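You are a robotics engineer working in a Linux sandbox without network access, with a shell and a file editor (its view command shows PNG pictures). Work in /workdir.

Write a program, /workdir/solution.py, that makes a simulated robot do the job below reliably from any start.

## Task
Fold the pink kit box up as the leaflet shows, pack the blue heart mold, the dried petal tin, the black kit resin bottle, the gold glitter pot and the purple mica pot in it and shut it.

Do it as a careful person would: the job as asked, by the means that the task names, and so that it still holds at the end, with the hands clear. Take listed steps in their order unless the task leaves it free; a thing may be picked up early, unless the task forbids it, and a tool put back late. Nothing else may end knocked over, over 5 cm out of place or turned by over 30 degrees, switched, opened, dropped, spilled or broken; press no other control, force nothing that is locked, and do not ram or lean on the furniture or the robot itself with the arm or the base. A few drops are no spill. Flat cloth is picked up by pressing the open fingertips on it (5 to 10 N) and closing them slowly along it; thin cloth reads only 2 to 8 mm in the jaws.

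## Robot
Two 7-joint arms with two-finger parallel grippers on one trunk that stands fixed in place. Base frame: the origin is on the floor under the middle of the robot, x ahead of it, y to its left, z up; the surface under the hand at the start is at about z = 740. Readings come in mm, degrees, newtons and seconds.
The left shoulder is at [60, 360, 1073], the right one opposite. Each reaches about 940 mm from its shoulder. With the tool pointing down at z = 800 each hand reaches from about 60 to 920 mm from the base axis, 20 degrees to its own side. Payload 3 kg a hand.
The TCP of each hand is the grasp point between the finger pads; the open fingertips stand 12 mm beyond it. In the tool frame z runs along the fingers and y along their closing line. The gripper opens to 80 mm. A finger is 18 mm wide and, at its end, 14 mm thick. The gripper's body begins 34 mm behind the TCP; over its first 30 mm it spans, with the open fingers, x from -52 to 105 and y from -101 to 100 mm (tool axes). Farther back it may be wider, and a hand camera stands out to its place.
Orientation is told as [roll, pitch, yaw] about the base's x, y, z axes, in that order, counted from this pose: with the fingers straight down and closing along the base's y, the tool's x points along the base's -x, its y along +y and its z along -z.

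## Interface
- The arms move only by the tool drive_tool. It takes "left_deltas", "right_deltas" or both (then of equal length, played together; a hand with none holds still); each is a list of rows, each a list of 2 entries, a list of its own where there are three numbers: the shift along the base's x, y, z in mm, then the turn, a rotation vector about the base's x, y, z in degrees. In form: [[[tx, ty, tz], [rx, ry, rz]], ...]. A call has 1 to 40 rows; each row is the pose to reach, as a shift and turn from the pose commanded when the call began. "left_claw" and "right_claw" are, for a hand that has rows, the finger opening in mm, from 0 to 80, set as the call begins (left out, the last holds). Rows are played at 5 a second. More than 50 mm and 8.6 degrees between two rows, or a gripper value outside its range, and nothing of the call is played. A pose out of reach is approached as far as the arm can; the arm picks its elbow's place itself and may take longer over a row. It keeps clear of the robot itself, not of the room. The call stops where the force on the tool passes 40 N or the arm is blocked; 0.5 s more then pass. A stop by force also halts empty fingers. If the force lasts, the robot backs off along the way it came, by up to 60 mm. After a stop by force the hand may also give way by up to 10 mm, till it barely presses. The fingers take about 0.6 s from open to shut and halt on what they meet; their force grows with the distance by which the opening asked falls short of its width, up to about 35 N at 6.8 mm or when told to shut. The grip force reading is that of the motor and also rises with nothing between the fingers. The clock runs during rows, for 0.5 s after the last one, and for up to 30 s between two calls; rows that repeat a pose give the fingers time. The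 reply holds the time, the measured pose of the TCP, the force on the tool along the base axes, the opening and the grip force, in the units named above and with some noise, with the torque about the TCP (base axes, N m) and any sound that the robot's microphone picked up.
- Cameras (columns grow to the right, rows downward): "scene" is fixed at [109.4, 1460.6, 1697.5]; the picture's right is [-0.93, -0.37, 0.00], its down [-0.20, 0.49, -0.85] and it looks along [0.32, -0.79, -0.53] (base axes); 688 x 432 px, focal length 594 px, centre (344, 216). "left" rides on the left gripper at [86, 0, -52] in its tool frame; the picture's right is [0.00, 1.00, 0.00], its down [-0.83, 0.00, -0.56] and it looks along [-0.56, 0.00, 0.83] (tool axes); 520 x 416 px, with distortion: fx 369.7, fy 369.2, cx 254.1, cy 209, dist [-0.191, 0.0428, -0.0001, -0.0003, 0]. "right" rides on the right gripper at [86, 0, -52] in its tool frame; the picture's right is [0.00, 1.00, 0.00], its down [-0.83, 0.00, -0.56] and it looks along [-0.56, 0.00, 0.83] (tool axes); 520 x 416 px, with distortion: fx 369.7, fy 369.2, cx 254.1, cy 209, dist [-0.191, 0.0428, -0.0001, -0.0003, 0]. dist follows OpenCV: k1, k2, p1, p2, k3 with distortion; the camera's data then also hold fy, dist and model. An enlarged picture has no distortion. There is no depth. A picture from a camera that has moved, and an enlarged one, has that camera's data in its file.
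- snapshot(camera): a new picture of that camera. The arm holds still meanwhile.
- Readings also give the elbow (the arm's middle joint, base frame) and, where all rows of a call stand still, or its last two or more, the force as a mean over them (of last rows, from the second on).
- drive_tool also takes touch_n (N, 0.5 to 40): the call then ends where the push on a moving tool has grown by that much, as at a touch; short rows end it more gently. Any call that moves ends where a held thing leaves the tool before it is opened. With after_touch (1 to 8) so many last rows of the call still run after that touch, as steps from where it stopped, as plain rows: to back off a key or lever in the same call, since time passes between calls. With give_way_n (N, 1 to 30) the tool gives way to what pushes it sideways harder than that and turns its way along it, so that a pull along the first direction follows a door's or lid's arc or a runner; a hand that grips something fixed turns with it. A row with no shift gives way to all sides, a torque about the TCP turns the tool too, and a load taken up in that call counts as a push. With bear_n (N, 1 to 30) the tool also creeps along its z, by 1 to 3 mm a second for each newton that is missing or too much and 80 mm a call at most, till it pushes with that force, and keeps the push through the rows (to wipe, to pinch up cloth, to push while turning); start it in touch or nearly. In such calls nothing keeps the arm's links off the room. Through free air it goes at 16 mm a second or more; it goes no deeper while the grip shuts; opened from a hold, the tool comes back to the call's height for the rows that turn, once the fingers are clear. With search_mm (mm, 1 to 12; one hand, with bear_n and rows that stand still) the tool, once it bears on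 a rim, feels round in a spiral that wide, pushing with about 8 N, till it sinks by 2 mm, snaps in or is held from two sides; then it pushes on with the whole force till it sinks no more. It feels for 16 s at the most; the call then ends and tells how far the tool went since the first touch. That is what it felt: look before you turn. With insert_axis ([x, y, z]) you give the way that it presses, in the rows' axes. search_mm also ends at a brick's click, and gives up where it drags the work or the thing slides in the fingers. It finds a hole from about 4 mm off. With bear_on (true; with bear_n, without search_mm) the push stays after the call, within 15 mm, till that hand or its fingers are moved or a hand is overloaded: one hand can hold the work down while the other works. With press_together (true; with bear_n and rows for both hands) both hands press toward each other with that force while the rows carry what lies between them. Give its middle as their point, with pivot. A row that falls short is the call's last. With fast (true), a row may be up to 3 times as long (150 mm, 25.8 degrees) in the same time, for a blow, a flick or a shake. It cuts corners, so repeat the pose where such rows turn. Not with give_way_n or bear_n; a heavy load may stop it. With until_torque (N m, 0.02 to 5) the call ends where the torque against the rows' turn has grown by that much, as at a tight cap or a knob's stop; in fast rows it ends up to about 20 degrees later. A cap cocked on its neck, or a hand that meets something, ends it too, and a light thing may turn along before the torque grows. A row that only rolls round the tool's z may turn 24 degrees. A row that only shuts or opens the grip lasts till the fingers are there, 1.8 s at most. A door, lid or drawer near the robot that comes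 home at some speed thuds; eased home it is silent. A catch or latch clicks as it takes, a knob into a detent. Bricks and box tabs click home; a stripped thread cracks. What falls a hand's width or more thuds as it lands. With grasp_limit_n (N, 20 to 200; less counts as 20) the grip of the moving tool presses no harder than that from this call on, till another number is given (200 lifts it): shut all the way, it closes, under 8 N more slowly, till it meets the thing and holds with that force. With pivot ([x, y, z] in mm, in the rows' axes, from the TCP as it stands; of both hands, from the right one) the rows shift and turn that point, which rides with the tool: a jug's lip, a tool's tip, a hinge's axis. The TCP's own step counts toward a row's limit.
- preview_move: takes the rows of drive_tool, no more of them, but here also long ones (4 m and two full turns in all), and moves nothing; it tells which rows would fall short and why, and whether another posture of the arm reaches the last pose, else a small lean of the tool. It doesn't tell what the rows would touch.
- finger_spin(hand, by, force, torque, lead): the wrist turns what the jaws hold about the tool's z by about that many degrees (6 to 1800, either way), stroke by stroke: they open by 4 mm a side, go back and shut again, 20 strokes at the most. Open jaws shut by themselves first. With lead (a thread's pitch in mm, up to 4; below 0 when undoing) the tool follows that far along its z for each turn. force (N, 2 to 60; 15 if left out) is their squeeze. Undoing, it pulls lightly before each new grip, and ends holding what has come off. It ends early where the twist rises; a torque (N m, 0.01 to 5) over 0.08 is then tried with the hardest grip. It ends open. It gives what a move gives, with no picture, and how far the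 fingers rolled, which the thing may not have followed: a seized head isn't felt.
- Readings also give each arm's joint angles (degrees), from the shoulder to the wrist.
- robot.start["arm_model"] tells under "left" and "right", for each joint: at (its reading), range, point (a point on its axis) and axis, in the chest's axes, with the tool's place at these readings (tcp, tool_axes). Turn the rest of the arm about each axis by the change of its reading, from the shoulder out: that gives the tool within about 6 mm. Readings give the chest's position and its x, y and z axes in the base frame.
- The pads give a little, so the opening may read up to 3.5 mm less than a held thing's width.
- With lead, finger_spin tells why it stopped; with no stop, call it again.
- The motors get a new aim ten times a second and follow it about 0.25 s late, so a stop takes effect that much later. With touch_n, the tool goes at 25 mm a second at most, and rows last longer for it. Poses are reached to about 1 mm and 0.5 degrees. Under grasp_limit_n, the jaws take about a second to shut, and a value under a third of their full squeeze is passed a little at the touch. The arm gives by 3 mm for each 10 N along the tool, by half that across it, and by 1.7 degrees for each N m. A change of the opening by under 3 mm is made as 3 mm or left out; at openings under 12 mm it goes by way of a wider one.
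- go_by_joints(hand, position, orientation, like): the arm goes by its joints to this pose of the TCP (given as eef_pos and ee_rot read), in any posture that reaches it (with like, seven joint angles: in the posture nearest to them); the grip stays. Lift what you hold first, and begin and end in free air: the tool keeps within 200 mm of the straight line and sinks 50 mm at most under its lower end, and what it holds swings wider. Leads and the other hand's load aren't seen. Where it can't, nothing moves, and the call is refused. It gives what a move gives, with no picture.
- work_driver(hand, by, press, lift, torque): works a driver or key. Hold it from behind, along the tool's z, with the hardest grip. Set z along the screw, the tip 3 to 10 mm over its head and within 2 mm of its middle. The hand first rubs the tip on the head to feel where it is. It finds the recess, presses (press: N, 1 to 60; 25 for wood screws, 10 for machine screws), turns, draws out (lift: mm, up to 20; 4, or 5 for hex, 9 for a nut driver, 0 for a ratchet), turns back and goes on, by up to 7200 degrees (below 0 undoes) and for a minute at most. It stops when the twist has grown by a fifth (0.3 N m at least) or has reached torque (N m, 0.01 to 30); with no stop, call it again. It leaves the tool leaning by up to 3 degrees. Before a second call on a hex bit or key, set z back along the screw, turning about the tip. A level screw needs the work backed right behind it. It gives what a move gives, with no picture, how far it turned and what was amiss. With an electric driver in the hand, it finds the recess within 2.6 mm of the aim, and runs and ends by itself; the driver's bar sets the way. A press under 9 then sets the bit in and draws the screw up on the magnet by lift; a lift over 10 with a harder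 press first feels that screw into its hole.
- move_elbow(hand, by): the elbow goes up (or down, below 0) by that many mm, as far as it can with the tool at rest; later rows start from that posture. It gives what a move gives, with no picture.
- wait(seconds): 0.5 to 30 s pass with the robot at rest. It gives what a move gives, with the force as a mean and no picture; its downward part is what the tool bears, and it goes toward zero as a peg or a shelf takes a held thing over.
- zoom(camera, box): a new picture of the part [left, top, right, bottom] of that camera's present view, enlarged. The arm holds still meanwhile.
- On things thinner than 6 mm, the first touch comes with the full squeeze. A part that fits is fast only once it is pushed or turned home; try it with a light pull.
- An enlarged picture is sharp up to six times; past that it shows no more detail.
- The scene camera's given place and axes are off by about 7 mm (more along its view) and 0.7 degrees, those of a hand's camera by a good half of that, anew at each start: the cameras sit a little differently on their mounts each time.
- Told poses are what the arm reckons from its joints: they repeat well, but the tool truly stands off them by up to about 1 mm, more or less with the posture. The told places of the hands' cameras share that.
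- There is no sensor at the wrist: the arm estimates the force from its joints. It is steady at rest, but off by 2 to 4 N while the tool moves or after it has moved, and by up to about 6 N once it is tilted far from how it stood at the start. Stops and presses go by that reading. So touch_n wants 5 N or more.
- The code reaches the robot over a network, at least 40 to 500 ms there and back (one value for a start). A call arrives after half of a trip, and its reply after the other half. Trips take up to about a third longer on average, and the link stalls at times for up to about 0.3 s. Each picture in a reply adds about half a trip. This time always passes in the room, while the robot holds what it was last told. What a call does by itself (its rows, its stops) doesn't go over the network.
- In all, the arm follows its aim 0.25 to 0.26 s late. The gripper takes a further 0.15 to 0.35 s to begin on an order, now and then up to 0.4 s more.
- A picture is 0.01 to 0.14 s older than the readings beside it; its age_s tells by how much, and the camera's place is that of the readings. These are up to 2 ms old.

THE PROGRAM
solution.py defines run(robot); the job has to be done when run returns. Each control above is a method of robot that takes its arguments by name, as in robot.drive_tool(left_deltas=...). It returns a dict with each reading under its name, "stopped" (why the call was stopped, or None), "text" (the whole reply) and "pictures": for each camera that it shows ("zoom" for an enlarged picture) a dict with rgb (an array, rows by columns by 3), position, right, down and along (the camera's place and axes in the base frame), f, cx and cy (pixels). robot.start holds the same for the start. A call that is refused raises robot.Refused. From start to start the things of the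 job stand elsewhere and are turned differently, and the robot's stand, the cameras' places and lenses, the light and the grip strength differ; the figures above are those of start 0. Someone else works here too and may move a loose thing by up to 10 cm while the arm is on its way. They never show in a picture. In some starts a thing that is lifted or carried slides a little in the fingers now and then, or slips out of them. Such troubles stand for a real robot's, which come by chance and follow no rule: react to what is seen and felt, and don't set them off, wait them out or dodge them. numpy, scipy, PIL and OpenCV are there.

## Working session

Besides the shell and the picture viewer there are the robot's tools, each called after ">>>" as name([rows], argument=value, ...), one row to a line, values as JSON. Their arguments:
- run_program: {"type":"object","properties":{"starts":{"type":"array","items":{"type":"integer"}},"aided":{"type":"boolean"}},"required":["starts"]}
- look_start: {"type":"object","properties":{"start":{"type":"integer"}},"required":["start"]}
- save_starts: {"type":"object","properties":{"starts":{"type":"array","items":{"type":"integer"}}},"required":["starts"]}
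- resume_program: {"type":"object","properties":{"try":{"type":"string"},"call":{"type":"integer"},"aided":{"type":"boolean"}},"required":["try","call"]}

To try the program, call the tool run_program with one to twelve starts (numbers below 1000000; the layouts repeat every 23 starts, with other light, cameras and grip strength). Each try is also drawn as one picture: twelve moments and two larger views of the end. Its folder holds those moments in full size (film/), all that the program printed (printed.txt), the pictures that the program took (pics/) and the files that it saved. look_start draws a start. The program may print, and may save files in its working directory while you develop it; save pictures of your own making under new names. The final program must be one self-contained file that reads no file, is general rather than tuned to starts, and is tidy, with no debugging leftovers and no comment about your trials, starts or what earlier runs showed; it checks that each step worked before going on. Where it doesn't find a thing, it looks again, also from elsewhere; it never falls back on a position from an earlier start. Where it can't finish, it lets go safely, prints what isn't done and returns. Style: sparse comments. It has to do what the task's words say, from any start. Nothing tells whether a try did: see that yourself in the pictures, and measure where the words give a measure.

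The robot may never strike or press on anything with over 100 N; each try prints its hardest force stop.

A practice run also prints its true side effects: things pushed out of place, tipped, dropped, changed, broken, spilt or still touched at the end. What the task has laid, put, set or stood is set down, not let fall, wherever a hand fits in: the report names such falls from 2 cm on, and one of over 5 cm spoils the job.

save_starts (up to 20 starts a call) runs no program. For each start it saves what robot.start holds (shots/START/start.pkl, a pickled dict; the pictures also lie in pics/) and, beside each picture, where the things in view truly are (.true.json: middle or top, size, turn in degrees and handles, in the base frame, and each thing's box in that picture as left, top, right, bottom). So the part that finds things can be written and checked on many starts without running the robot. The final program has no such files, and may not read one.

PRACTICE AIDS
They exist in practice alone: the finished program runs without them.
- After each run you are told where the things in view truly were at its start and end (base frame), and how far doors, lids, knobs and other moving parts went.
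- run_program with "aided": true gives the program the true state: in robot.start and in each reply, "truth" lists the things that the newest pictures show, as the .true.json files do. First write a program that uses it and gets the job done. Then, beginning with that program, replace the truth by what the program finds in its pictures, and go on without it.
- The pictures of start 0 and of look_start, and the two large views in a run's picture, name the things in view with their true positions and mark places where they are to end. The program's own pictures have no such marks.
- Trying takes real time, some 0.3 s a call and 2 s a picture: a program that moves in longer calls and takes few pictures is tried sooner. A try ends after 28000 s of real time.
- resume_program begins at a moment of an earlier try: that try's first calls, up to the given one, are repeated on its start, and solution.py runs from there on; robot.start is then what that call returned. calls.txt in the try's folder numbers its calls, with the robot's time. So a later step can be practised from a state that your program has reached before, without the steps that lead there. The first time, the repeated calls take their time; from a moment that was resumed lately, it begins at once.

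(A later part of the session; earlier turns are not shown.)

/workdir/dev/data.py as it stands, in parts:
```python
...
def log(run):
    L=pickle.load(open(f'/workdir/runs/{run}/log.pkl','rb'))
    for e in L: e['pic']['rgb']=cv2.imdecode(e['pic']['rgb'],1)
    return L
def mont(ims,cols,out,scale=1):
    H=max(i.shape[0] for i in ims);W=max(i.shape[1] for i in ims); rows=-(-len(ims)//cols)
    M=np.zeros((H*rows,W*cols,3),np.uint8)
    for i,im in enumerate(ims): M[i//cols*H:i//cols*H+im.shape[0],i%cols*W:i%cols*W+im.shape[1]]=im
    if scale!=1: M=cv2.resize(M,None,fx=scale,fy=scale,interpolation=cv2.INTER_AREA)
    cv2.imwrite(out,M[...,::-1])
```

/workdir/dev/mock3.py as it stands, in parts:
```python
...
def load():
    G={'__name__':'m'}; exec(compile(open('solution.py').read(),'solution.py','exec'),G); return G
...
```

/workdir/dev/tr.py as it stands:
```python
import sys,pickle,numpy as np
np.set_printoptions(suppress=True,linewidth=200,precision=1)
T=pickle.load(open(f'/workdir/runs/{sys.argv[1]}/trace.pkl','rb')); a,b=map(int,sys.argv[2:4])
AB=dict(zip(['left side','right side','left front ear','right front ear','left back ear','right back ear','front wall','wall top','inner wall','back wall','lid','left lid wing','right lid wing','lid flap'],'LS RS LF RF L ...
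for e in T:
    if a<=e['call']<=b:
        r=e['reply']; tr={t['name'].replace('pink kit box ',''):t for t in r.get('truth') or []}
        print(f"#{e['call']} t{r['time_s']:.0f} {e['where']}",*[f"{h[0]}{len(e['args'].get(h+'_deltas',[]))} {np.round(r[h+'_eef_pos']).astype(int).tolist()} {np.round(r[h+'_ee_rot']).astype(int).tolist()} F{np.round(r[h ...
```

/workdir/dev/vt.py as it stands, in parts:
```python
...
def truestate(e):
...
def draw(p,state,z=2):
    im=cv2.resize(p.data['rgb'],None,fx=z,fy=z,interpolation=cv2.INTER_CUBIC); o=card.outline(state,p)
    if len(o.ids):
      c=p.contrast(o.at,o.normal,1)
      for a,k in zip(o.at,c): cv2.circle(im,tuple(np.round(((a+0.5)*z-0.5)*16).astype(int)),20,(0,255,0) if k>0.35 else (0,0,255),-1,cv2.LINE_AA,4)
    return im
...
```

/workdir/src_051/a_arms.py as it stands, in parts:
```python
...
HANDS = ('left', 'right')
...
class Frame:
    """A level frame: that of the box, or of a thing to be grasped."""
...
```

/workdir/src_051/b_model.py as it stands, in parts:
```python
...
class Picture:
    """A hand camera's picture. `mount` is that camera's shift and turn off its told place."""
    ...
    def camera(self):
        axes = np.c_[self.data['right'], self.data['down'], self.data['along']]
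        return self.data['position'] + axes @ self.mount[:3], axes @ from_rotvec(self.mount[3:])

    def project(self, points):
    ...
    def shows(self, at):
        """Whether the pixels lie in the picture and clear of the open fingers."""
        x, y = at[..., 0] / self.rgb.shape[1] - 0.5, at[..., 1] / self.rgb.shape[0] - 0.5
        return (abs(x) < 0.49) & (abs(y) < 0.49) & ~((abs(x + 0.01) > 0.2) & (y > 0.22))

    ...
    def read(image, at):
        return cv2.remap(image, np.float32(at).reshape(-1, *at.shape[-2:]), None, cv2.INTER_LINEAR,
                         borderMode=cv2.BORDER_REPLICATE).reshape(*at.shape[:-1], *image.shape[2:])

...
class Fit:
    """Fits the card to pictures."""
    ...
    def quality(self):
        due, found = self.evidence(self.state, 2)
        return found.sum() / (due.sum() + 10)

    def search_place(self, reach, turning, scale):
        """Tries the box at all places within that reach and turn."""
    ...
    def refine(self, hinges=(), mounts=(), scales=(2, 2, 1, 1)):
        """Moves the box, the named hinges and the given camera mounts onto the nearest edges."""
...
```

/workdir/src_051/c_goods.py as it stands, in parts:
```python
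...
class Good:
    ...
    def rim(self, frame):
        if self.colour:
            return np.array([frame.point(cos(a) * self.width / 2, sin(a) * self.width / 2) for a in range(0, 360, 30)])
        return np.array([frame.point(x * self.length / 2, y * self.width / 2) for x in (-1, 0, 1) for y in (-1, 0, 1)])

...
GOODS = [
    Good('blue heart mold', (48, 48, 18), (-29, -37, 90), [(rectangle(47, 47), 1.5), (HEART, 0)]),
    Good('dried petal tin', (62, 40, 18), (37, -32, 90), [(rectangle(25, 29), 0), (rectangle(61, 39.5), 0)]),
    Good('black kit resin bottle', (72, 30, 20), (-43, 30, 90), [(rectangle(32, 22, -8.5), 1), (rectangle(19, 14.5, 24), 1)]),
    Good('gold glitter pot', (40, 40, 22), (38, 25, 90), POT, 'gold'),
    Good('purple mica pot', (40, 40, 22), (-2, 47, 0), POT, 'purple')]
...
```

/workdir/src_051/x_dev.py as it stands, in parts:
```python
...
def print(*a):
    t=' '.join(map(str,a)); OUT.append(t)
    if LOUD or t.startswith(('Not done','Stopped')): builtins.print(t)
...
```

```bash
cd /workdir; sed -i "s/    if a<=e\['call'\]<=b:/    if a<=e['call']<=b and e['name']!='snapshot':/" dev/tr.py; python3 dev/tr.py 051_start5 251 281 BW LID FL; echo; python3 dev/tr.py 051_start10 10 18 LS; echo;  python3 dev/tr.py 051_start4 1 27 | cut -c1-200; cat > t12.py <<'EOF'
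exec(open('dev/vt.py').read()); exec(open('src/c_goods.py').read()+open('src/c_eyes.py').read())
L=log(sys.argv[1])
mounts={h:np.zeros(6) for h in HANDS}
P=[Picture(e['pic'],mounts[e['hand']]) for e in L[:6]]
fit=Fit(card,P[:2],np.r_[650,180,np.zeros(15)]); fit.search_place(170,55,7); fit.search_place(16,4,2); fit.refine(mounts=mounts.values(),scales=(4,2,2)); print(fit.state[:3],fit.quality(),truestate(L[0])[:3])
fit.pictures=P; fit.refine(mounts=mounts.values(), scales=(4, 2, 2, 1, 1)); print(fit.state[:3],[round(Fit(card,[p],fit.state).quality(),2) for p in P])
mont([draw(p,fit.state,1) for p in P],3,'pics/a.png')
EOF
python3 t12.py 051_start4
```

```text
#251 t585 withdraw:194<track:637 l13 [634, 356, 987] [0, 0, -85] F[0, 0, -1] w80 r13 [513, -6, 986] [0, 0, 30] F[1, -2, 1] w79 FL=44 LID=22 
#254 t589 shut:1012<shut_up:1101 l14 [657, 433, 970] [-50, 0, -8] F[0, -2, -2] w80 FL=44 LID=22 
#255 t595 reach:181<shut:1014 l14 [657, 434, 813] [-50, 0, -8] F[0, -1, -2] w80 r14 [591, -16, 785] [0, -30, 82] F[-3, -1, 1] w0 FL=44 LID=22 
#256 t604 shut:1016<shut_up:1101 l40 [621, 151, 892] [-41, -1, -8] F[3, 5, 30] w80 LID=59 FL=54 
#257 t605 shut:1016<shut_up:1101 l14 [623, 156, 892] [-42, -1, -8] F[4, 3, 1] w80 LID=58 FL=54 stopped in row 2 (left hand): the force 
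#258 t606 lift:187<withdraw:192 l3 [621, 154, 890] [-40, 0, -8] F[3, 0, 0] w80 r3 [591, -20, 865] [0, -30, 81] F[-2, -1, -1] w0 LID=58 FL=54 
#259 t610 withdraw:194<lid_gap:651 l15 [623, 330, 1036] [0, 0, -85] F[-1, 0, -1] w80 r15 [478, -82, 1036] [0, 0, 30] F[0, 0, -1] w80 FL=54 LID=26 BW=27 
#262 t614 shut:1012<shut_up:1101 l14 [657, 434, 970] [-50, 0, -9] F[1, -1, -2] w80 FL=54 LID=26 
#263 t620 reach:181<shut:1014 l14 [658, 434, 828] [-50, 0, -9] F[1, -1, -3] w80 r14 [592, -16, 804] [0, -30, 82] F[-2, -2, 0] w0 FL=54 LID=26 stopped in row 13 (right hand): the forc
#264 t621 lift:187<withdraw:192 l3 [657, 433, 866] [-50, 0, -9] F[1, -1, -1] w80 r3 [592, -16, 865] [0, -30, 82] F[-2, -2, -2] w0 FL=54 LID=26 
#265 t625 withdraw:194<lid_gap:651 l16 [624, 331, 1037] [0, 0, -85] F[0, -1, -3] w80 r16 [478, -82, 1036] [0, 0, 30] F[-1, 0, 1] w80 FL=54 LID=26 BW=27 
#268 t629 shut:1012<shut_up:1101 l14 [657, 433, 970] [-50, 0, -8] F[1, 0, -2] w80 FL=54 LID=26 
#269 t635 reach:181<shut:1014 l14 [657, 433, 813] [-50, 0, -8] F[1, -1, -2] w80 r14 [593, -15, 802] [-1, -31, 82] F[-7, -2, 36] w0 FL=54 LID=26 
#270 t643 shut:1016<shut_up:1101 l40 [618, 150, 885] [-40, 0, -8] F[1, 2, 18] w80 LID=57 FL=54 
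#271 t647 shut:1016<shut_up:1101 l14 [619, 170, 824] [-47, 0, -8] F[1, 0, 10] w80 LID=57 BW=76 
#272 t649 shut:1020<shut_up:1101 l4 [617, 156, 819] [-45, 0, -8] F[2, -1, -1] w80 BW=87 LID=54 
#273 t650 shut:1021<shut_up:1101 r5 [583, -55, 838] [1, -39, 81] F[-2, -1, -1] w0 BW=88 LID=53 FL=54 
#274 t652 shut:1022<shut_up:1101 l7 [616, 146, 812] [-29, 0, -8] F[1, -1, 0] w80 BW=90 FL=54 LID=67 
#275 t657 shut:1023<shut_up:1101 r18 [595, 4, 822] [0, -40, 81] F[-3, -6, 1] w0 FL=103 LID=76 BW=86 
#276 t658 shut:1024<shut_up:1101 l5 [617, 144, 810] [-22, 0, -8] F[-1, 4, 4] w80 FL=103 LID=80 BW=86 
#277 t661 shut:1025<shut_up:1101 r8 [583, -68, 879] [0, -40, 81] F[-1, 0, 0] w0 LID=82 BW=87 FL=93 
#278 t664 shut:1026<shut_up:1101 l8 [615, 138, 800] [-9, 0, -8] F[0, -1, 0] w80 LID=94 BW=88 
#279 t665 shut:1027<shut_up:1101 l2 [616, 152, 817] [-20, 0, -8] F[0, 0, -2] w80 BW=88 LID=94 
#280 t666 lift:187<withdraw:192 l2 [616, 152, 865] [-20, 0, -8] F[0, -1, -1] w80 r2 [583, -68, 879] [0, -40, 81] F[-2, -1, 0] w0 LID=94 BW=88 FL=86 
#281 t669 withdraw:194<lid_gap:651 l14 [623, 331, 1036] [0, 0, -85] F[0, 0, -2] w80 r14 [478, -82, 1036] [0, 0, 30] F[-1, 0, 1] w80 FL=86 BW=88 

#10 t15 reach:181<raise_side:760 l11 [472, 276, 765] [0, -15, -90] F[-1, 0, 1] w0 r11 [649, 152, 763] [15, 0, 0] F[-1, -1, 1] w0 LS=0 
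#11 t16 land:199<crease:728 l3 [474, 276, 759] [0, -15, -90] F[-1, -1, 2] w0 LS=0 
#12 t18 land:201<crease:728 l9 [474, 276, 754] [0, -15, -90] F[-2, -1, 3] w0 LS=0 stopped in row 8 (left hand): the force 
#13 t20 pin:211<crease:729 r7 [650, 152, 758] [15, 0, 0] F[0, -1, 2] w0 LS=0 stopped in row 5 (right hand): the force
#14 t22 bear:207<pin:212 r6 [650, 152, 756] [15, 0, 0] F[-8, -6, 25] w0 LS=0 
#15 t23 crease:744<raise_side:762 l16 [482, 277, 755] [0, -15, -90] F[-2, 1, 0] w0 LS=0 stopped in row 5 (right hand): the force
#16 t26 let_go:1034<fold_side:1062 r4 [651, 154, 762] [15, -1, 0] F[-2, 1, 5] w29 LS=0 
#17 t27 lift:187<withdraw:192 l4 [481, 277, 864] [0, -15, -90] F[-1, 0, -1] w0 r4 [651, 152, 860] [15, 0, 0] F[0, 0, -1] w30 LS=0 
#18 t30 withdraw:194<track:637 l9 [660, 402, 954] [0, 0, -85] F[-1, 0, 0] w80 r9 [557, 73, 954] [0, 0, 30] F[-2, -2, -1] w80 

#1 t3 withdraw:194<find_blank:611 l12 [478, 352, 1085] [0, 0, -20] F[-1, 1, 1] w80 r12 [478, 8, 1086] [0, 0, 20] F[1, 0, 2] w80 
#4 t8 withdraw:194<find_blank:618 l14 [613, 374, 937] [0, 0, 0] F[-1, 0, 0] w80 r14 [688, 3, 936] [0, 0, 100] F[2, 3, 0] w80 
#7 t12 withdraw:194<find_blank:620 l14 [695, 372, 953] [0, 0, -85] F[-2, 0, 1] w80 r14 [594, 43, 954] [0, 0, 30] F[1, 1, 0] w80 
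#10 t16 withdraw:194<find_blank:611 l12 [478, 352, 1086] [0, 0, -20] F[-1, 1, 0] w80 r12 [478, 7, 1086] [0, 0, 20] F[0, 1, 0] w80 
#13 t20 withdraw:194<find_blank:618 l13 [612, 374, 937] [0, 0, 0] F[-2, 2, 1] w80 r13 [688, 4, 937] [0, 0, 100] F[1, 1, 1] w80 
#16 t24 withdraw:194<find_blank:620 l14 [695, 371, 953] [0, 0, -85] F[-2, 1, 0] w80 r14 [593, 42, 953] [0, 0, 30] F[-1, 2, 0] w80 
#19 t28 withdraw:194<find_blank:611 l12 [509, 172, 1086] [0, 0, -20] F[0, 1, 1] w80 r12 [508, -173, 1086] [0, 0, 20] F[1, 1, -1] w80 
#22 t32 withdraw:194<find_blank:618 l14 [613, 374, 936] [0, 0, 0] F[-2, 0, 1] w80 r14 [690, 3, 937] [0, 0, 100] F[1, 1, 1] w80 
#25 t36 withdraw:194<find_blank:620 l14 [698, 372, 954] [0, 0, -85] F[-1, 1, 1] w80 r14 [596, 42, 954] [0, 0, 30] F[2, 1, 2] w80 
[673.29 184.32  -9.57] 0.6525290561752625 [675.65 185.32  -9.11]
[675.42 186.53  -9.25] [np.float64(0.69), np.float64(0.5), np.float64(0.87), np.float64(0.52), np.float64(0.9), np.float64(0.71)]
```

View /workdir/pics/a.png

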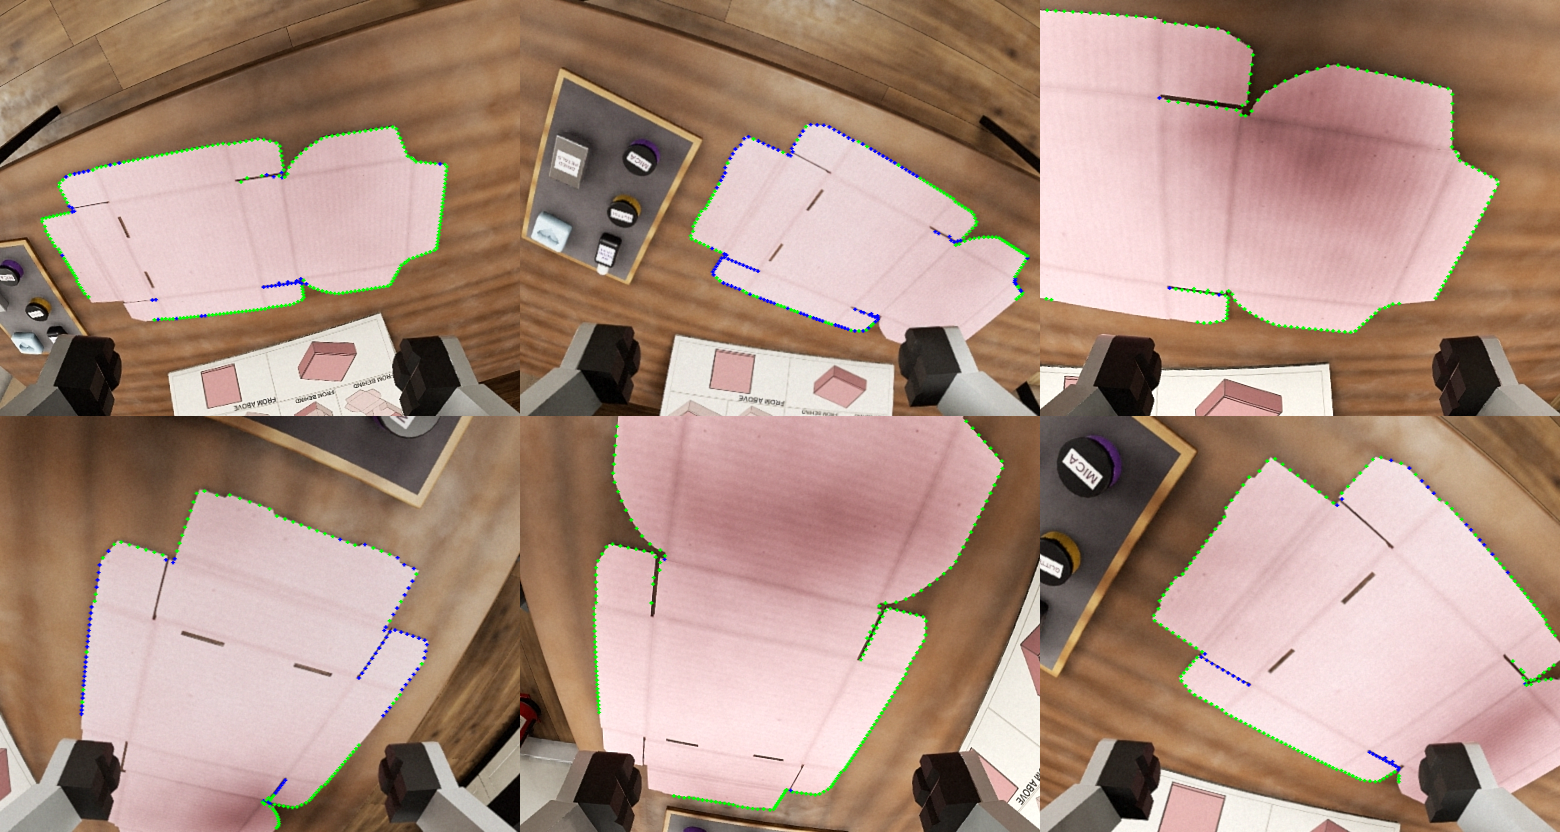

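```bash
cd /workdir; for s in 4 6 8 10 13; do echo == $s; python3 dev/tr.py 051_start$s 250 310 BW LID FL LW RW | grep -A20 'shut:1012' | grep 'shut:10[12][0-9]<' | sed 's/<shut_up:1101//' | grep -v -e 1012 -e 1027 -e 1021| cut -c1-140; done; cat dev/lid.py | sed -n 1,200p | grep -n -A28 'def shut'
```

```text
== 4
#274 t654 shut:1016 l40 [619, 150, 888] [-41, -1, -8] F[2, 5, 26] w80 LID=57 FL=56 LW=95 RW=96 
#275 t658 shut:1016 l14 [621, 171, 830] [-48, -1, -8] F[-3, 10, 27] w80 LID=56 BW=73 
#276 t659 shut:1020 l4 [615, 155, 819] [-45, 0, -8] F[0, 1, 3] w80 LID=56 BW=86 
#278 t663 shut:1022 l7 [615, 146, 813] [-28, -1, -8] F[1, 2, 2] w80 BW=90 LID=68 FL=56 LW=95 
#279 t667 shut:1023 r18 [595, 3, 822] [0, -40, 82] F[0, -2, 1] w0 FL=102 LID=76 BW=86 
#280 t669 shut:1024 l5 [615, 143, 812] [-21, -1, -8] F[-2, 5, 8] w80 FL=105 LID=78 BW=88 
#281 t671 shut:1025 r8 [584, -70, 879] [0, -40, 82] F[1, 4, -2] w0 LID=81 BW=87 LW=95 RW=96 FL=93 
#282 t674 shut:1026 l8 [614, 137, 801] [-9, 0, -8] F[-1, 1, 2] w80 LID=93 BW=88 LW=95 RW=95 
== 6
#256 t645 shut:1016 l40 [616, 148, 882] [-39, 0, -8] F[1, 2, 14] w80 LID=56 FL=57 LW=94 RW=96 
#257 t648 shut:1016 l14 [619, 169, 823] [-47, 0, -8] F[1, 3, 8] w80 LID=56 BW=77 
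#258 t650 shut:1020 l4 [616, 155, 819] [-45, 0, -8] F[0, 3, 0] w80 BW=90 LID=51 
#260 t654 shut:1022 l7 [614, 146, 812] [-28, 0, -8] F[-1, 2, 1] w80 BW=90 FL=56 LID=68 LW=94 
#261 t658 shut:1023 r18 [593, 3, 821] [0, -40, 81] F[-1, -4, 2] w0 FL=103 LID=76 BW=86 
#262 t660 shut:1024 l5 [615, 143, 811] [-21, 0, -8] F[-3, 7, 8] w80 FL=108 LID=78 BW=88 
#263 t662 shut:1025 r8 [581, -69, 878] [0, -40, 81] F[-1, 1, 0] w0 LID=81 BW=87 LW=94 RW=94 FL=93 
#264 t664 shut:1026 l8 [614, 138, 801] [-9, 0, -9] F[-1, 0, 2] w80 LID=93 BW=88 LW=94 RW=94 
== 8
#256 t602 shut:1016 l40 [616, 139, 887] [-42, 0, -8] F[-1, 3, 18] w80 LID=56 FL=56 LW=94 RW=95 
#257 t605 shut:1016 l15 [619, 169, 823] [-47, 0, -9] F[0, 2, 12] w80 LID=57 BW=78 
#258 t607 shut:1020 l4 [616, 155, 819] [-45, 0, -8] F[0, 3, 2] w80 BW=90 LID=51 
#260 t610 shut:1022 l7 [615, 146, 813] [-28, 0, -8] F[0, 1, 4] w80 BW=90 FL=56 LID=67 LW=92 
#261 t614 shut:1023 r18 [593, 4, 821] [0, -40, 82] F[0, -2, 1] w0 FL=105 LID=76 BW=86 
#262 t616 shut:1024 l5 [615, 143, 812] [-21, 0, -9] F[0, 6, 8] w80 FL=109 LID=78 BW=87 
#263 t618 shut:1025 r8 [582, -69, 880] [0, -40, 82] F[1, 0, -1] w0 LID=81 BW=87 LW=92 RW=93 FL=92 
#264 t620 shut:1026 l8 [614, 138, 801] [-10, 0, -8] F[0, 0, 2] w80 BW=88 LID=93 LW=92 RW=93 
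== 10
#294 t688 shut:1016 l40 [620, 133, 882] [-42, 0, -7] F[-2, 2, 2] w80 LID=38 FL=54 RW=96 LW=94 
#295 t692 shut:1016 l16 [624, 172, 819] [-46, 0, -7] F[-3, 2, 4] w80 BW=90 LID=41 
#296 t693 shut:1020 l4 [623, 159, 819] [-45, 0, -7] F[-2, 3, 2] w80 BW=90 LID=50 
#298 t697 shut:1022 l7 [622, 150, 813] [-28, 0, -7] F[-2, 2, 4] w80 BW=90 FL=54 LID=66 RW=95 
#299 t701 shut:1023 r18 [605, 7, 822] [0, -40, 83] F[-1, -5, 2] w0 FL=104 LID=75 BW=86 
#300 t703 shut:1024 l5 [622, 147, 811] [-21, 0, -7] F[-2, 6, 8] w80 FL=107 LID=79 BW=87 
#301 t705 shut:1025 r8 [596, -66, 880] [0, -40, 83] F[0, 0, 0] w0 LID=82 BW=87 RW=95 LW=94 FL=92 
#302 t707 shut:1026 l8 [621, 142, 802] [-10, 0, -7] F[0, 1, 3] w80 BW=88 LID=92 RW=95 LW=94 
== 13
#255 t635 shut:1016 l40 [614, 138, 878] [-40, 0, -8] F[1, -1, 2] w80 LID=52 FL=57 RW=96 LW=95 
#256 t638 shut:1016 l15 [618, 169, 819] [-46, 0, -8] F[2, 0, 3] w80 BW=86 LID=49 
#257 t640 shut:1020 l4 [615, 155, 819] [-44, 0, -8] F[0, 2, 0] w80 BW=90 LID=51 
#259 t644 shut:1022 l7 [614, 145, 812] [-28, 0, -8] F[-1, 2, 1] w80 BW=90 FL=57 LID=68 RW=96 
#260 t648 shut:1023 r18 [595, 3, 822] [0, -40, 82] F[0, 0, 1] w0 FL=104 LID=76 BW=86 
#261 t650 shut:1024 l5 [615, 143, 811] [-21, 0, -8] F[-1, 5, 6] w80 FL=108 LID=78 BW=88 
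#262 t652 shut:1025 r8 [584, -68, 879] [0, -40, 82] F[1, 5, -2] w0 LID=82 BW=87 RW=96 LW=95 FL=93 
#263 t654 shut:1026 l8 [613, 138, 801] [-9, 0, -8] F[0, 1, 2] w80 LID=93 BW=88 RW=96 LW=95 
66:def shut(b):
67-    B=truebox(b)
68-    def S(th,ph,s,l,o=80):
69-        y=86.5+53.2*cs(th)[0]+s*cs(th+ph)[0]+1.5*cs(th+ph)[1]; z=1.5+53.2*cs(th)[1]+s*cs(th+ph)[1]-1.5*cs(th+ph)[0]
70-        k=13.3*np.clip((l-(180-th-ph)+10)/-20+1,0,1)
71-        return B.H(0,y,z,0,0,l,(0,-o/2-k))
72-    def T(lam,z=42,o=80):
73-        """rear pad on the back wall, front fingertip on the lid"""
74-        c,s=cs(lam); f=lambda l,k: (88.5-(o+k)*cs(l)[0]-86.5)*s+(z+(o+k)*cs(l)[1]-54.7)*c-1.5
75-        ls=np.arange(0,80,.1); l=ls[np.argmax(np.minimum(f(ls,0),f(ls,13.3))>0)]
76-        return B.H(0,88.5,z,0,0,l,(0,o/2))
77-    R=lambda y,z,l=40: B.H(0,y,z,90,0,-l)
78-    s0=S(19,16,140,50)
79-    come(b,B,z=900,right=(R(-99,35,30),0),left=(shifted(s0,B.R@V(0,60,0)),80))
80-    for pts in (((19,16,140,50),(30,18,140,50),(45,20,140,50)),((60,22,141,50),(75,24,142,50)),((88,27,143,50),),((86,32,110,50),(84,36,80,52))):
81-        b.go(left=[S(*p) for p in pts],step=10,ang=4,hold=1); rep(b,f'{pts[-1]}',KL,'left')
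82-    for ls in ((52,),(45,),(37,)):
83-        b.go(left=[T(l) for l in ls],step=6,ang=3,hold=1); rep(b,f'T{ls}',KL,'left')
84-    b.go(right=[R(-130,60),R(-135,105)],hold=1); rep(b,'free',KL,'left')
85-    b.go(left=[T(l) for l in (28,19)],step=6,ang=3,hold=1); rep(b,'19',KL,'left')
86-    b.go(right=[R(-105,98),R(-95,87),R(-85,78),R(-76,72)],step=5,hold=2); rep(b,'tuck',KL,'right')
87-    b.go(left=T(11),step=4,ang=2,hold=1); rep(b,'11',KL,'left')
88-    b.go(right=[R(-100,80),R(-150,130)],step=15,hold=1); rep(b,'off',KL,'left')
89-    b.go(left=[T(5),T(-1)],step=3,ang=2,hold=2); rep(b,'down',KL,'left')
90-    b.go(left=[shifted(T(10),B.R@V(0,10,10)),shifted(T(10),B.R@V(0,100,150))],step=20,hold=1); rep(b,'away')
91-    b.take(b.r.wait(seconds=3)); rep(b,'wait')
92-    shot(b,B,0,0,40,size=150)
```

```bash
cd /workdir; cat > t13.py <<'EOF'
import pickle,numpy as np,sys
for s in 4,5:
    T=pickle.load(open(f'runs/051_start{s}/trace.pkl','rb'))
    for e in T:
        if e['name']=='drive_tool' and ('withdraw:194' in e['where']) and e['call']<(110 if s==4 else 60):
            r=e['reply']; print(s,e['call'],np.round(r['left_joint angles']).astype(int).tolist(),np.round(r['left_elbow']).astype(int).tolist(),np.round(r['right_joint angles']).astype(int).tolist(),np.round(r['right_elbow']).astype(int).tolist())
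print([j['range'] for j in pickle.load(open('shots/0/start.pkl','rb'))['arm_model']['left']['joints']] if 0 else pickle.load(open('shots/0/start.pkl','rb'))['arm_model']['left'])
EOF
python3 t13.py | cut -c1-900; grep -h MOVED runs/04*/out.txt runs/04*/printed.txt | sort -u
```

```text
4 1 [5, -23, -4, 140, -2, 63, -18] [12, 370, 1396] [22, 1, 20, 115, 0, 64, 22] [127, -303, 1388]
4 4 [3, 11, -5, 126, 1, 43, -2] [201, 359, 1368] [15, 41, 20, 81, -15, 61, -62] [309, -263, 1261]
4 7 [-6, 22, 6, 106, -3, 52, -84] [255, 374, 1334] [27, 28, 11, 98, -7, 54, 11] [247, -245, 1315]
4 10 [-6, -23, 7, 141, 3, 63, -21] [11, 345, 1396] [28, 1, 14, 115, 0, 64, 21] [127, -303, 1388]
4 13 [-8, 11, 6, 126, -2, 43, 0] [201, 370, 1367] [18, 40, 16, 80, -12, 61, -64] [305, -255, 1262]
4 16 [-15, 23, 16, 106, -8, 52, -81] [255, 391, 1333] [31, 28, 7, 98, -4, 55, 10] [242, -238, 1315]
4 19 [-3, -12, 24, 129, 5, 62, -1] [68, 326, 1398] [21, -11, 1, 129, 0, 62, 2] [78, -351, 1399]
4 22 [-14, 12, 12, 125, -3, 44, 1] [203, 376, 1366] [25, 40, 7, 80, -5, 60, -68] [296, -240, 1264]
4 25 [-23, 24, 24, 105, -12, 53, -78] [257, 407, 1329] [39, 28, -2, 97, 1, 55, 6] [234, -225, 1314]
4 39 [-22, 24, 23, 106, -12, 52, -79] [256, 406, 1330] [37, 28, 0, 97, 0, 55, 7] [236, -227, 1314]
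4 48 [-42, 13, 39, 124, -11, 46, -81] [195, 413, 1366] [41, 21, 3, 108, -2, 51, 15] [201, -233, 1339]
4 62 [-43, 13, 40, 124, -12, 46, -81] [194, 414, 1366] [42, 21, 2, 108, -1, 51, 14] [200, -232, 1339]
4 72 [-47, 13, 43, 124, -12, 47, -82] [191, 417, 1367] [40, 21, 4, 109, -2, 50, 15] [200, -234, 1340]
4 82 [-35, 11, 31, 125, -8, 46, -84] [191, 399, 1370] [40, 20, 5, 109, -2, 51, 16] [200, -235, 1340]
4 92 [-31, 11, 27, 125, -7, 46, -85] [192, 396, 1369] [37, 20, 7, 109, -3, 51, 16] [203, -238, 1340]
4 102 [-30, 10, 26, 125, -6, 46, -85] [191, 394, 1370] [34, 21, 11, 109, -5, 51, 17] [206, -242, 1340]
5 1 [10, -24, -8, 141, -4, 62, -16] [11, 381, 1395] [20, 1, 21, 115, 0, 64, 21] [126, -304, 1388]
5 4 [8, 5, -9, 134, 1, 41, -2] [171, 358, 1380] [14, 34, 22, 92, -15, 57, -60] [288, -273, 1290]
5 7 [0, 16, -1, 116, 0, 48, -86] [225, 361, 1355] [27, 22, 14, 107, -7, 52, 13] [225, -255, 1334]
5 21 [3, 17, -4, 114, 2, 49, -87] [231, 357, 1351] [27, 24, 13, 105, -6, 52, 13] [230, -253, 1330]
5 30 [-5, 10, 1, 124, 0, 46, -89] [198, 371, 1369] [30, 22, 15, 108, -7, 51, 18] [215, -247, 1337]
5 44 [-9, 10, 4, 124, -1, 46, -88] [197, 374, 1369] [30, 22, 15, 108, -7, 51, 18] [215, -246, 1337]
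5 54 [-14, 10, 10, 124, -2, 46, -88] [195, 380, 1370] [30, 22, 14, 108, -7, 51, 18] [214, -245, 1337]
{'at': [6.81, 8.67, 4.96, 106.15, -0.78, 65.24, 12.03], 'range': [[-164.0, 164.0], [-99.0, 99.0], [-164.0, 164.0], [6.0, 174.0], [-164.0, 164.0], [-33.0, 179.0], [-209.0, 119.0]], 'point': [[60.0, 360.0, 0.0], [60.0, 360.0, 0.0], [107.3, 354.4, 312.4], [187.1, 337.6, 300.0], [562.1, 258.7, 213.9], [562.1, 258.7, 213.9], [648.1, 240.3, 106.9]], 'axis': [[0.0, 0.0, -1.0], [0.1186, 0.9929, 0.0], [-0.1497, 0.0179, -0.9886], [0.203, 0.9791, -0.013], [-0.8878, 0.1897, 0.4193], [0.2086, 0.978, -0.0007], [0.0006, 0.0006, 1.0]], 'slides': [False, False, False, False, False, False, False], 'tcp': [648.1, 240.2, 6.9], 'tool_axes': [[-1.0, 0.0002, 0.0006], [0.0002, 1.0, -0.0006], [-0.0006, -0.0006, -1.0]]}
```

```bash
cd /workdir; cat > t14.py <<'EOF'
exec(open('dev/vt.py').read()); exec(open('src/c_goods.py').read()+open('src/c_eyes.py').read())
old=Picture.__init__
def variant(k,lo):
    def init(self,data,mount):
        self.data, self.mount, self.rgb = data, mount, data['rgb'].astype(np.float32)
        red, green, blue = cv2.split(self.rgb)
        blown = np.clip((red - 245) / 8, 0, 1) * np.clip((blue - 190) / 20, 0, 1)
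        pink = red + blue - 2 * green
        pink += blown * np.maximum(0, 0.17 * green - pink)
        pink += k*np.clip(blue-lo,0,70)
        self.pink = {scale: cv2.GaussianBlur(pink, (0, 0), 0.8 * scale) for scale in (1, 2, 4, 7)}
    return init
for s in 4,5,6,8,10,13:
    L=log(f'051_start{s}')
    for k,lo in (0,0),(0.2,130):
        Picture.__init__=variant(k,lo)
        mounts={h:np.zeros(6) for h in HANDS}; P=[Picture(e['pic'],mounts[e['hand']]) for e in L[:6]]
        fit=Fit(card,P[:2],np.r_[650,180,np.zeros(15)]); fit.search_place(170,55,7); fit.search_place(16,4,2); fit.refine(mounts=mounts.values(),scales=(4,2,2)); q0=fit.quality()
        fit.pictures=P; fit.refine(mounts=mounts.values(), scales=(4, 2, 2, 1, 1))
        bad=fit.state.copy(); bad[:3]+=(30,25,8); f2=Fit(card,P,bad); f2.refine(scales=(4,2,2))
        print(s,k,round(q0,2),fit.state[:3]-truestate(L[0])[:3],np.array([Fit(card,[p],fit.state).quality() for p in P]),'bad',round(f2.quality(),2),np.r_[mounts['left'][:3],mounts['right'][:3]].round(1))
    # ground colour
    for e in L:
        if 'look_at' in e['where'] or 'search' in e['where']:
            p=Picture(e['pic'],e['mount']); out=[]
            for g in GOODS:
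                t=e['truth'].get(g.name)
                if not t or e['fresh'][g.name]<e['call']-1 or t['foot_top_z'][0]<746: continue
                for shift in (0,0),(0,-150):
                    f=Frame((t['centre'][0]+shift[0],t['centre'][1]+shift[1],748),t['yaw']+90)
                    if shift[1] and f.origin[1]>-300: continue
                    ring=(g.rim(f)-f.origin)*1.25; ring=ring[ring@(p.camera()[0]-f.origin)>0]+f.origin; at=p.project(ring)
                    if not p.shows(at).all(): continue
                    r,_,b=p.read(p.rgb,at).T; out.append(('T' if shift[1] else 'B',np.percentile(r/(b+1),30)))
            L[0].setdefault('o',[]).extend(out)
    print('   ground',{k:(min(v for kk,v in L[0]['o'] if kk==k).round(2),max(v for kk,v in L[0]['o'] if kk==k).round(2)) for k in {k for k,_ in L[0]['o']}})
EOF
python3 t14.py | sed 's/np.float[0-9]*//g'
```

```text
4 0 0.65 [-0.23  1.21 -0.14] [0.69 0.5  0.87 0.52 0.9  0.71] bad 0.75 [-1.  -5.3  5.   1.6 -1.2 -1. ]
4 0.2 0.88 [-0.32  0.91 -0.17] [0.86 0.82 0.89 0.81 0.94 0.84] bad 0.91 [-1.  -4.9  4.8  1.1 -1.7 -1.7]
   ground {'B': ((1.06), (1.12)), 'T': ((1.72), (1.95))}
5 0 0.87 [-0.06  0.87 -0.04] [0.87 0.81 0.88 0.78 0.92 0.83] bad 0.89 [1.1 2.5 6.  4.  0.7 5. ]
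5 0.2 0.9 [ 0.01  0.93 -0.03] [0.89 0.85 0.91 0.85 0.93 0.85] bad 0.93 [1.1 2.6 5.6 3.7 0.8 4.7]
   ground {'B': ((1.02), (1.06)), 'T': ((1.69), (1.69))}
6 0 0.86 [-0.8   0.4   0.21] [0.85 0.78 0.85 0.74 0.93 0.79] bad 0.87 [-2.2 -4.   5.4  1.1  4.5  5.9]
6 0.2 0.9 [-0.86  0.05  0.28] [0.89 0.83 0.88 0.81 0.93 0.85] bad 0.92 [-2.4 -4.2  5.1  1.5  3.6  4.4]
   ground {'B': ((1.1), (1.13)), 'T': ((2.24), (2.24))}
8 0 0.86 [0.11 0.6  0.07] [0.83 0.86 0.9  0.81 0.84 0.78] bad 0.87 [ 3.1 -1.3 10.7  0.5  1.6  4.5]
8 0.2 0.89 [0.23 0.5  0.07] [0.85 0.89 0.91 0.83 0.88 0.87] bad 0.92 [ 3.4 -0.8  9.7  0.6  1.1  4.2]
   ground {'B': ((1.17), (1.22)), 'T': ((2.1), (2.33))}
10 0 0.82 [ 0.17  1.24 -0.01] [0.88 0.68 0.85 0.75 0.93 0.72] bad 0.85 [-0.3  0.3  6.9 -2.5  3.7  8.7]
10 0.2 0.89 [ 0.16  1.29 -0.02] [0.9  0.82 0.89 0.86 0.94 0.85] bad 0.93 [-0.1  0.4  6.7 -3.   3.   8.6]
   ground {'B': ((1.14), (1.2)), 'T': ((1.93), (2.07))}
13 0 0.9 [0.78 0.38 0.4 ] [0.89 0.84 0.86 0.83 0.9  0.83] bad 0.9 [ 5.5 -0.1 -3.2  1.2  2.5  2. ]
13 0.2 0.93 [0.81 0.37 0.45] [0.92 0.87 0.9  0.87 0.93 0.86] bad 0.95 [ 5.6 -0.1 -3.7  0.7  2.4  2.1]
   ground {'B': ((1.03), (1.07)), 'T': ((1.67), (1.79))}
```

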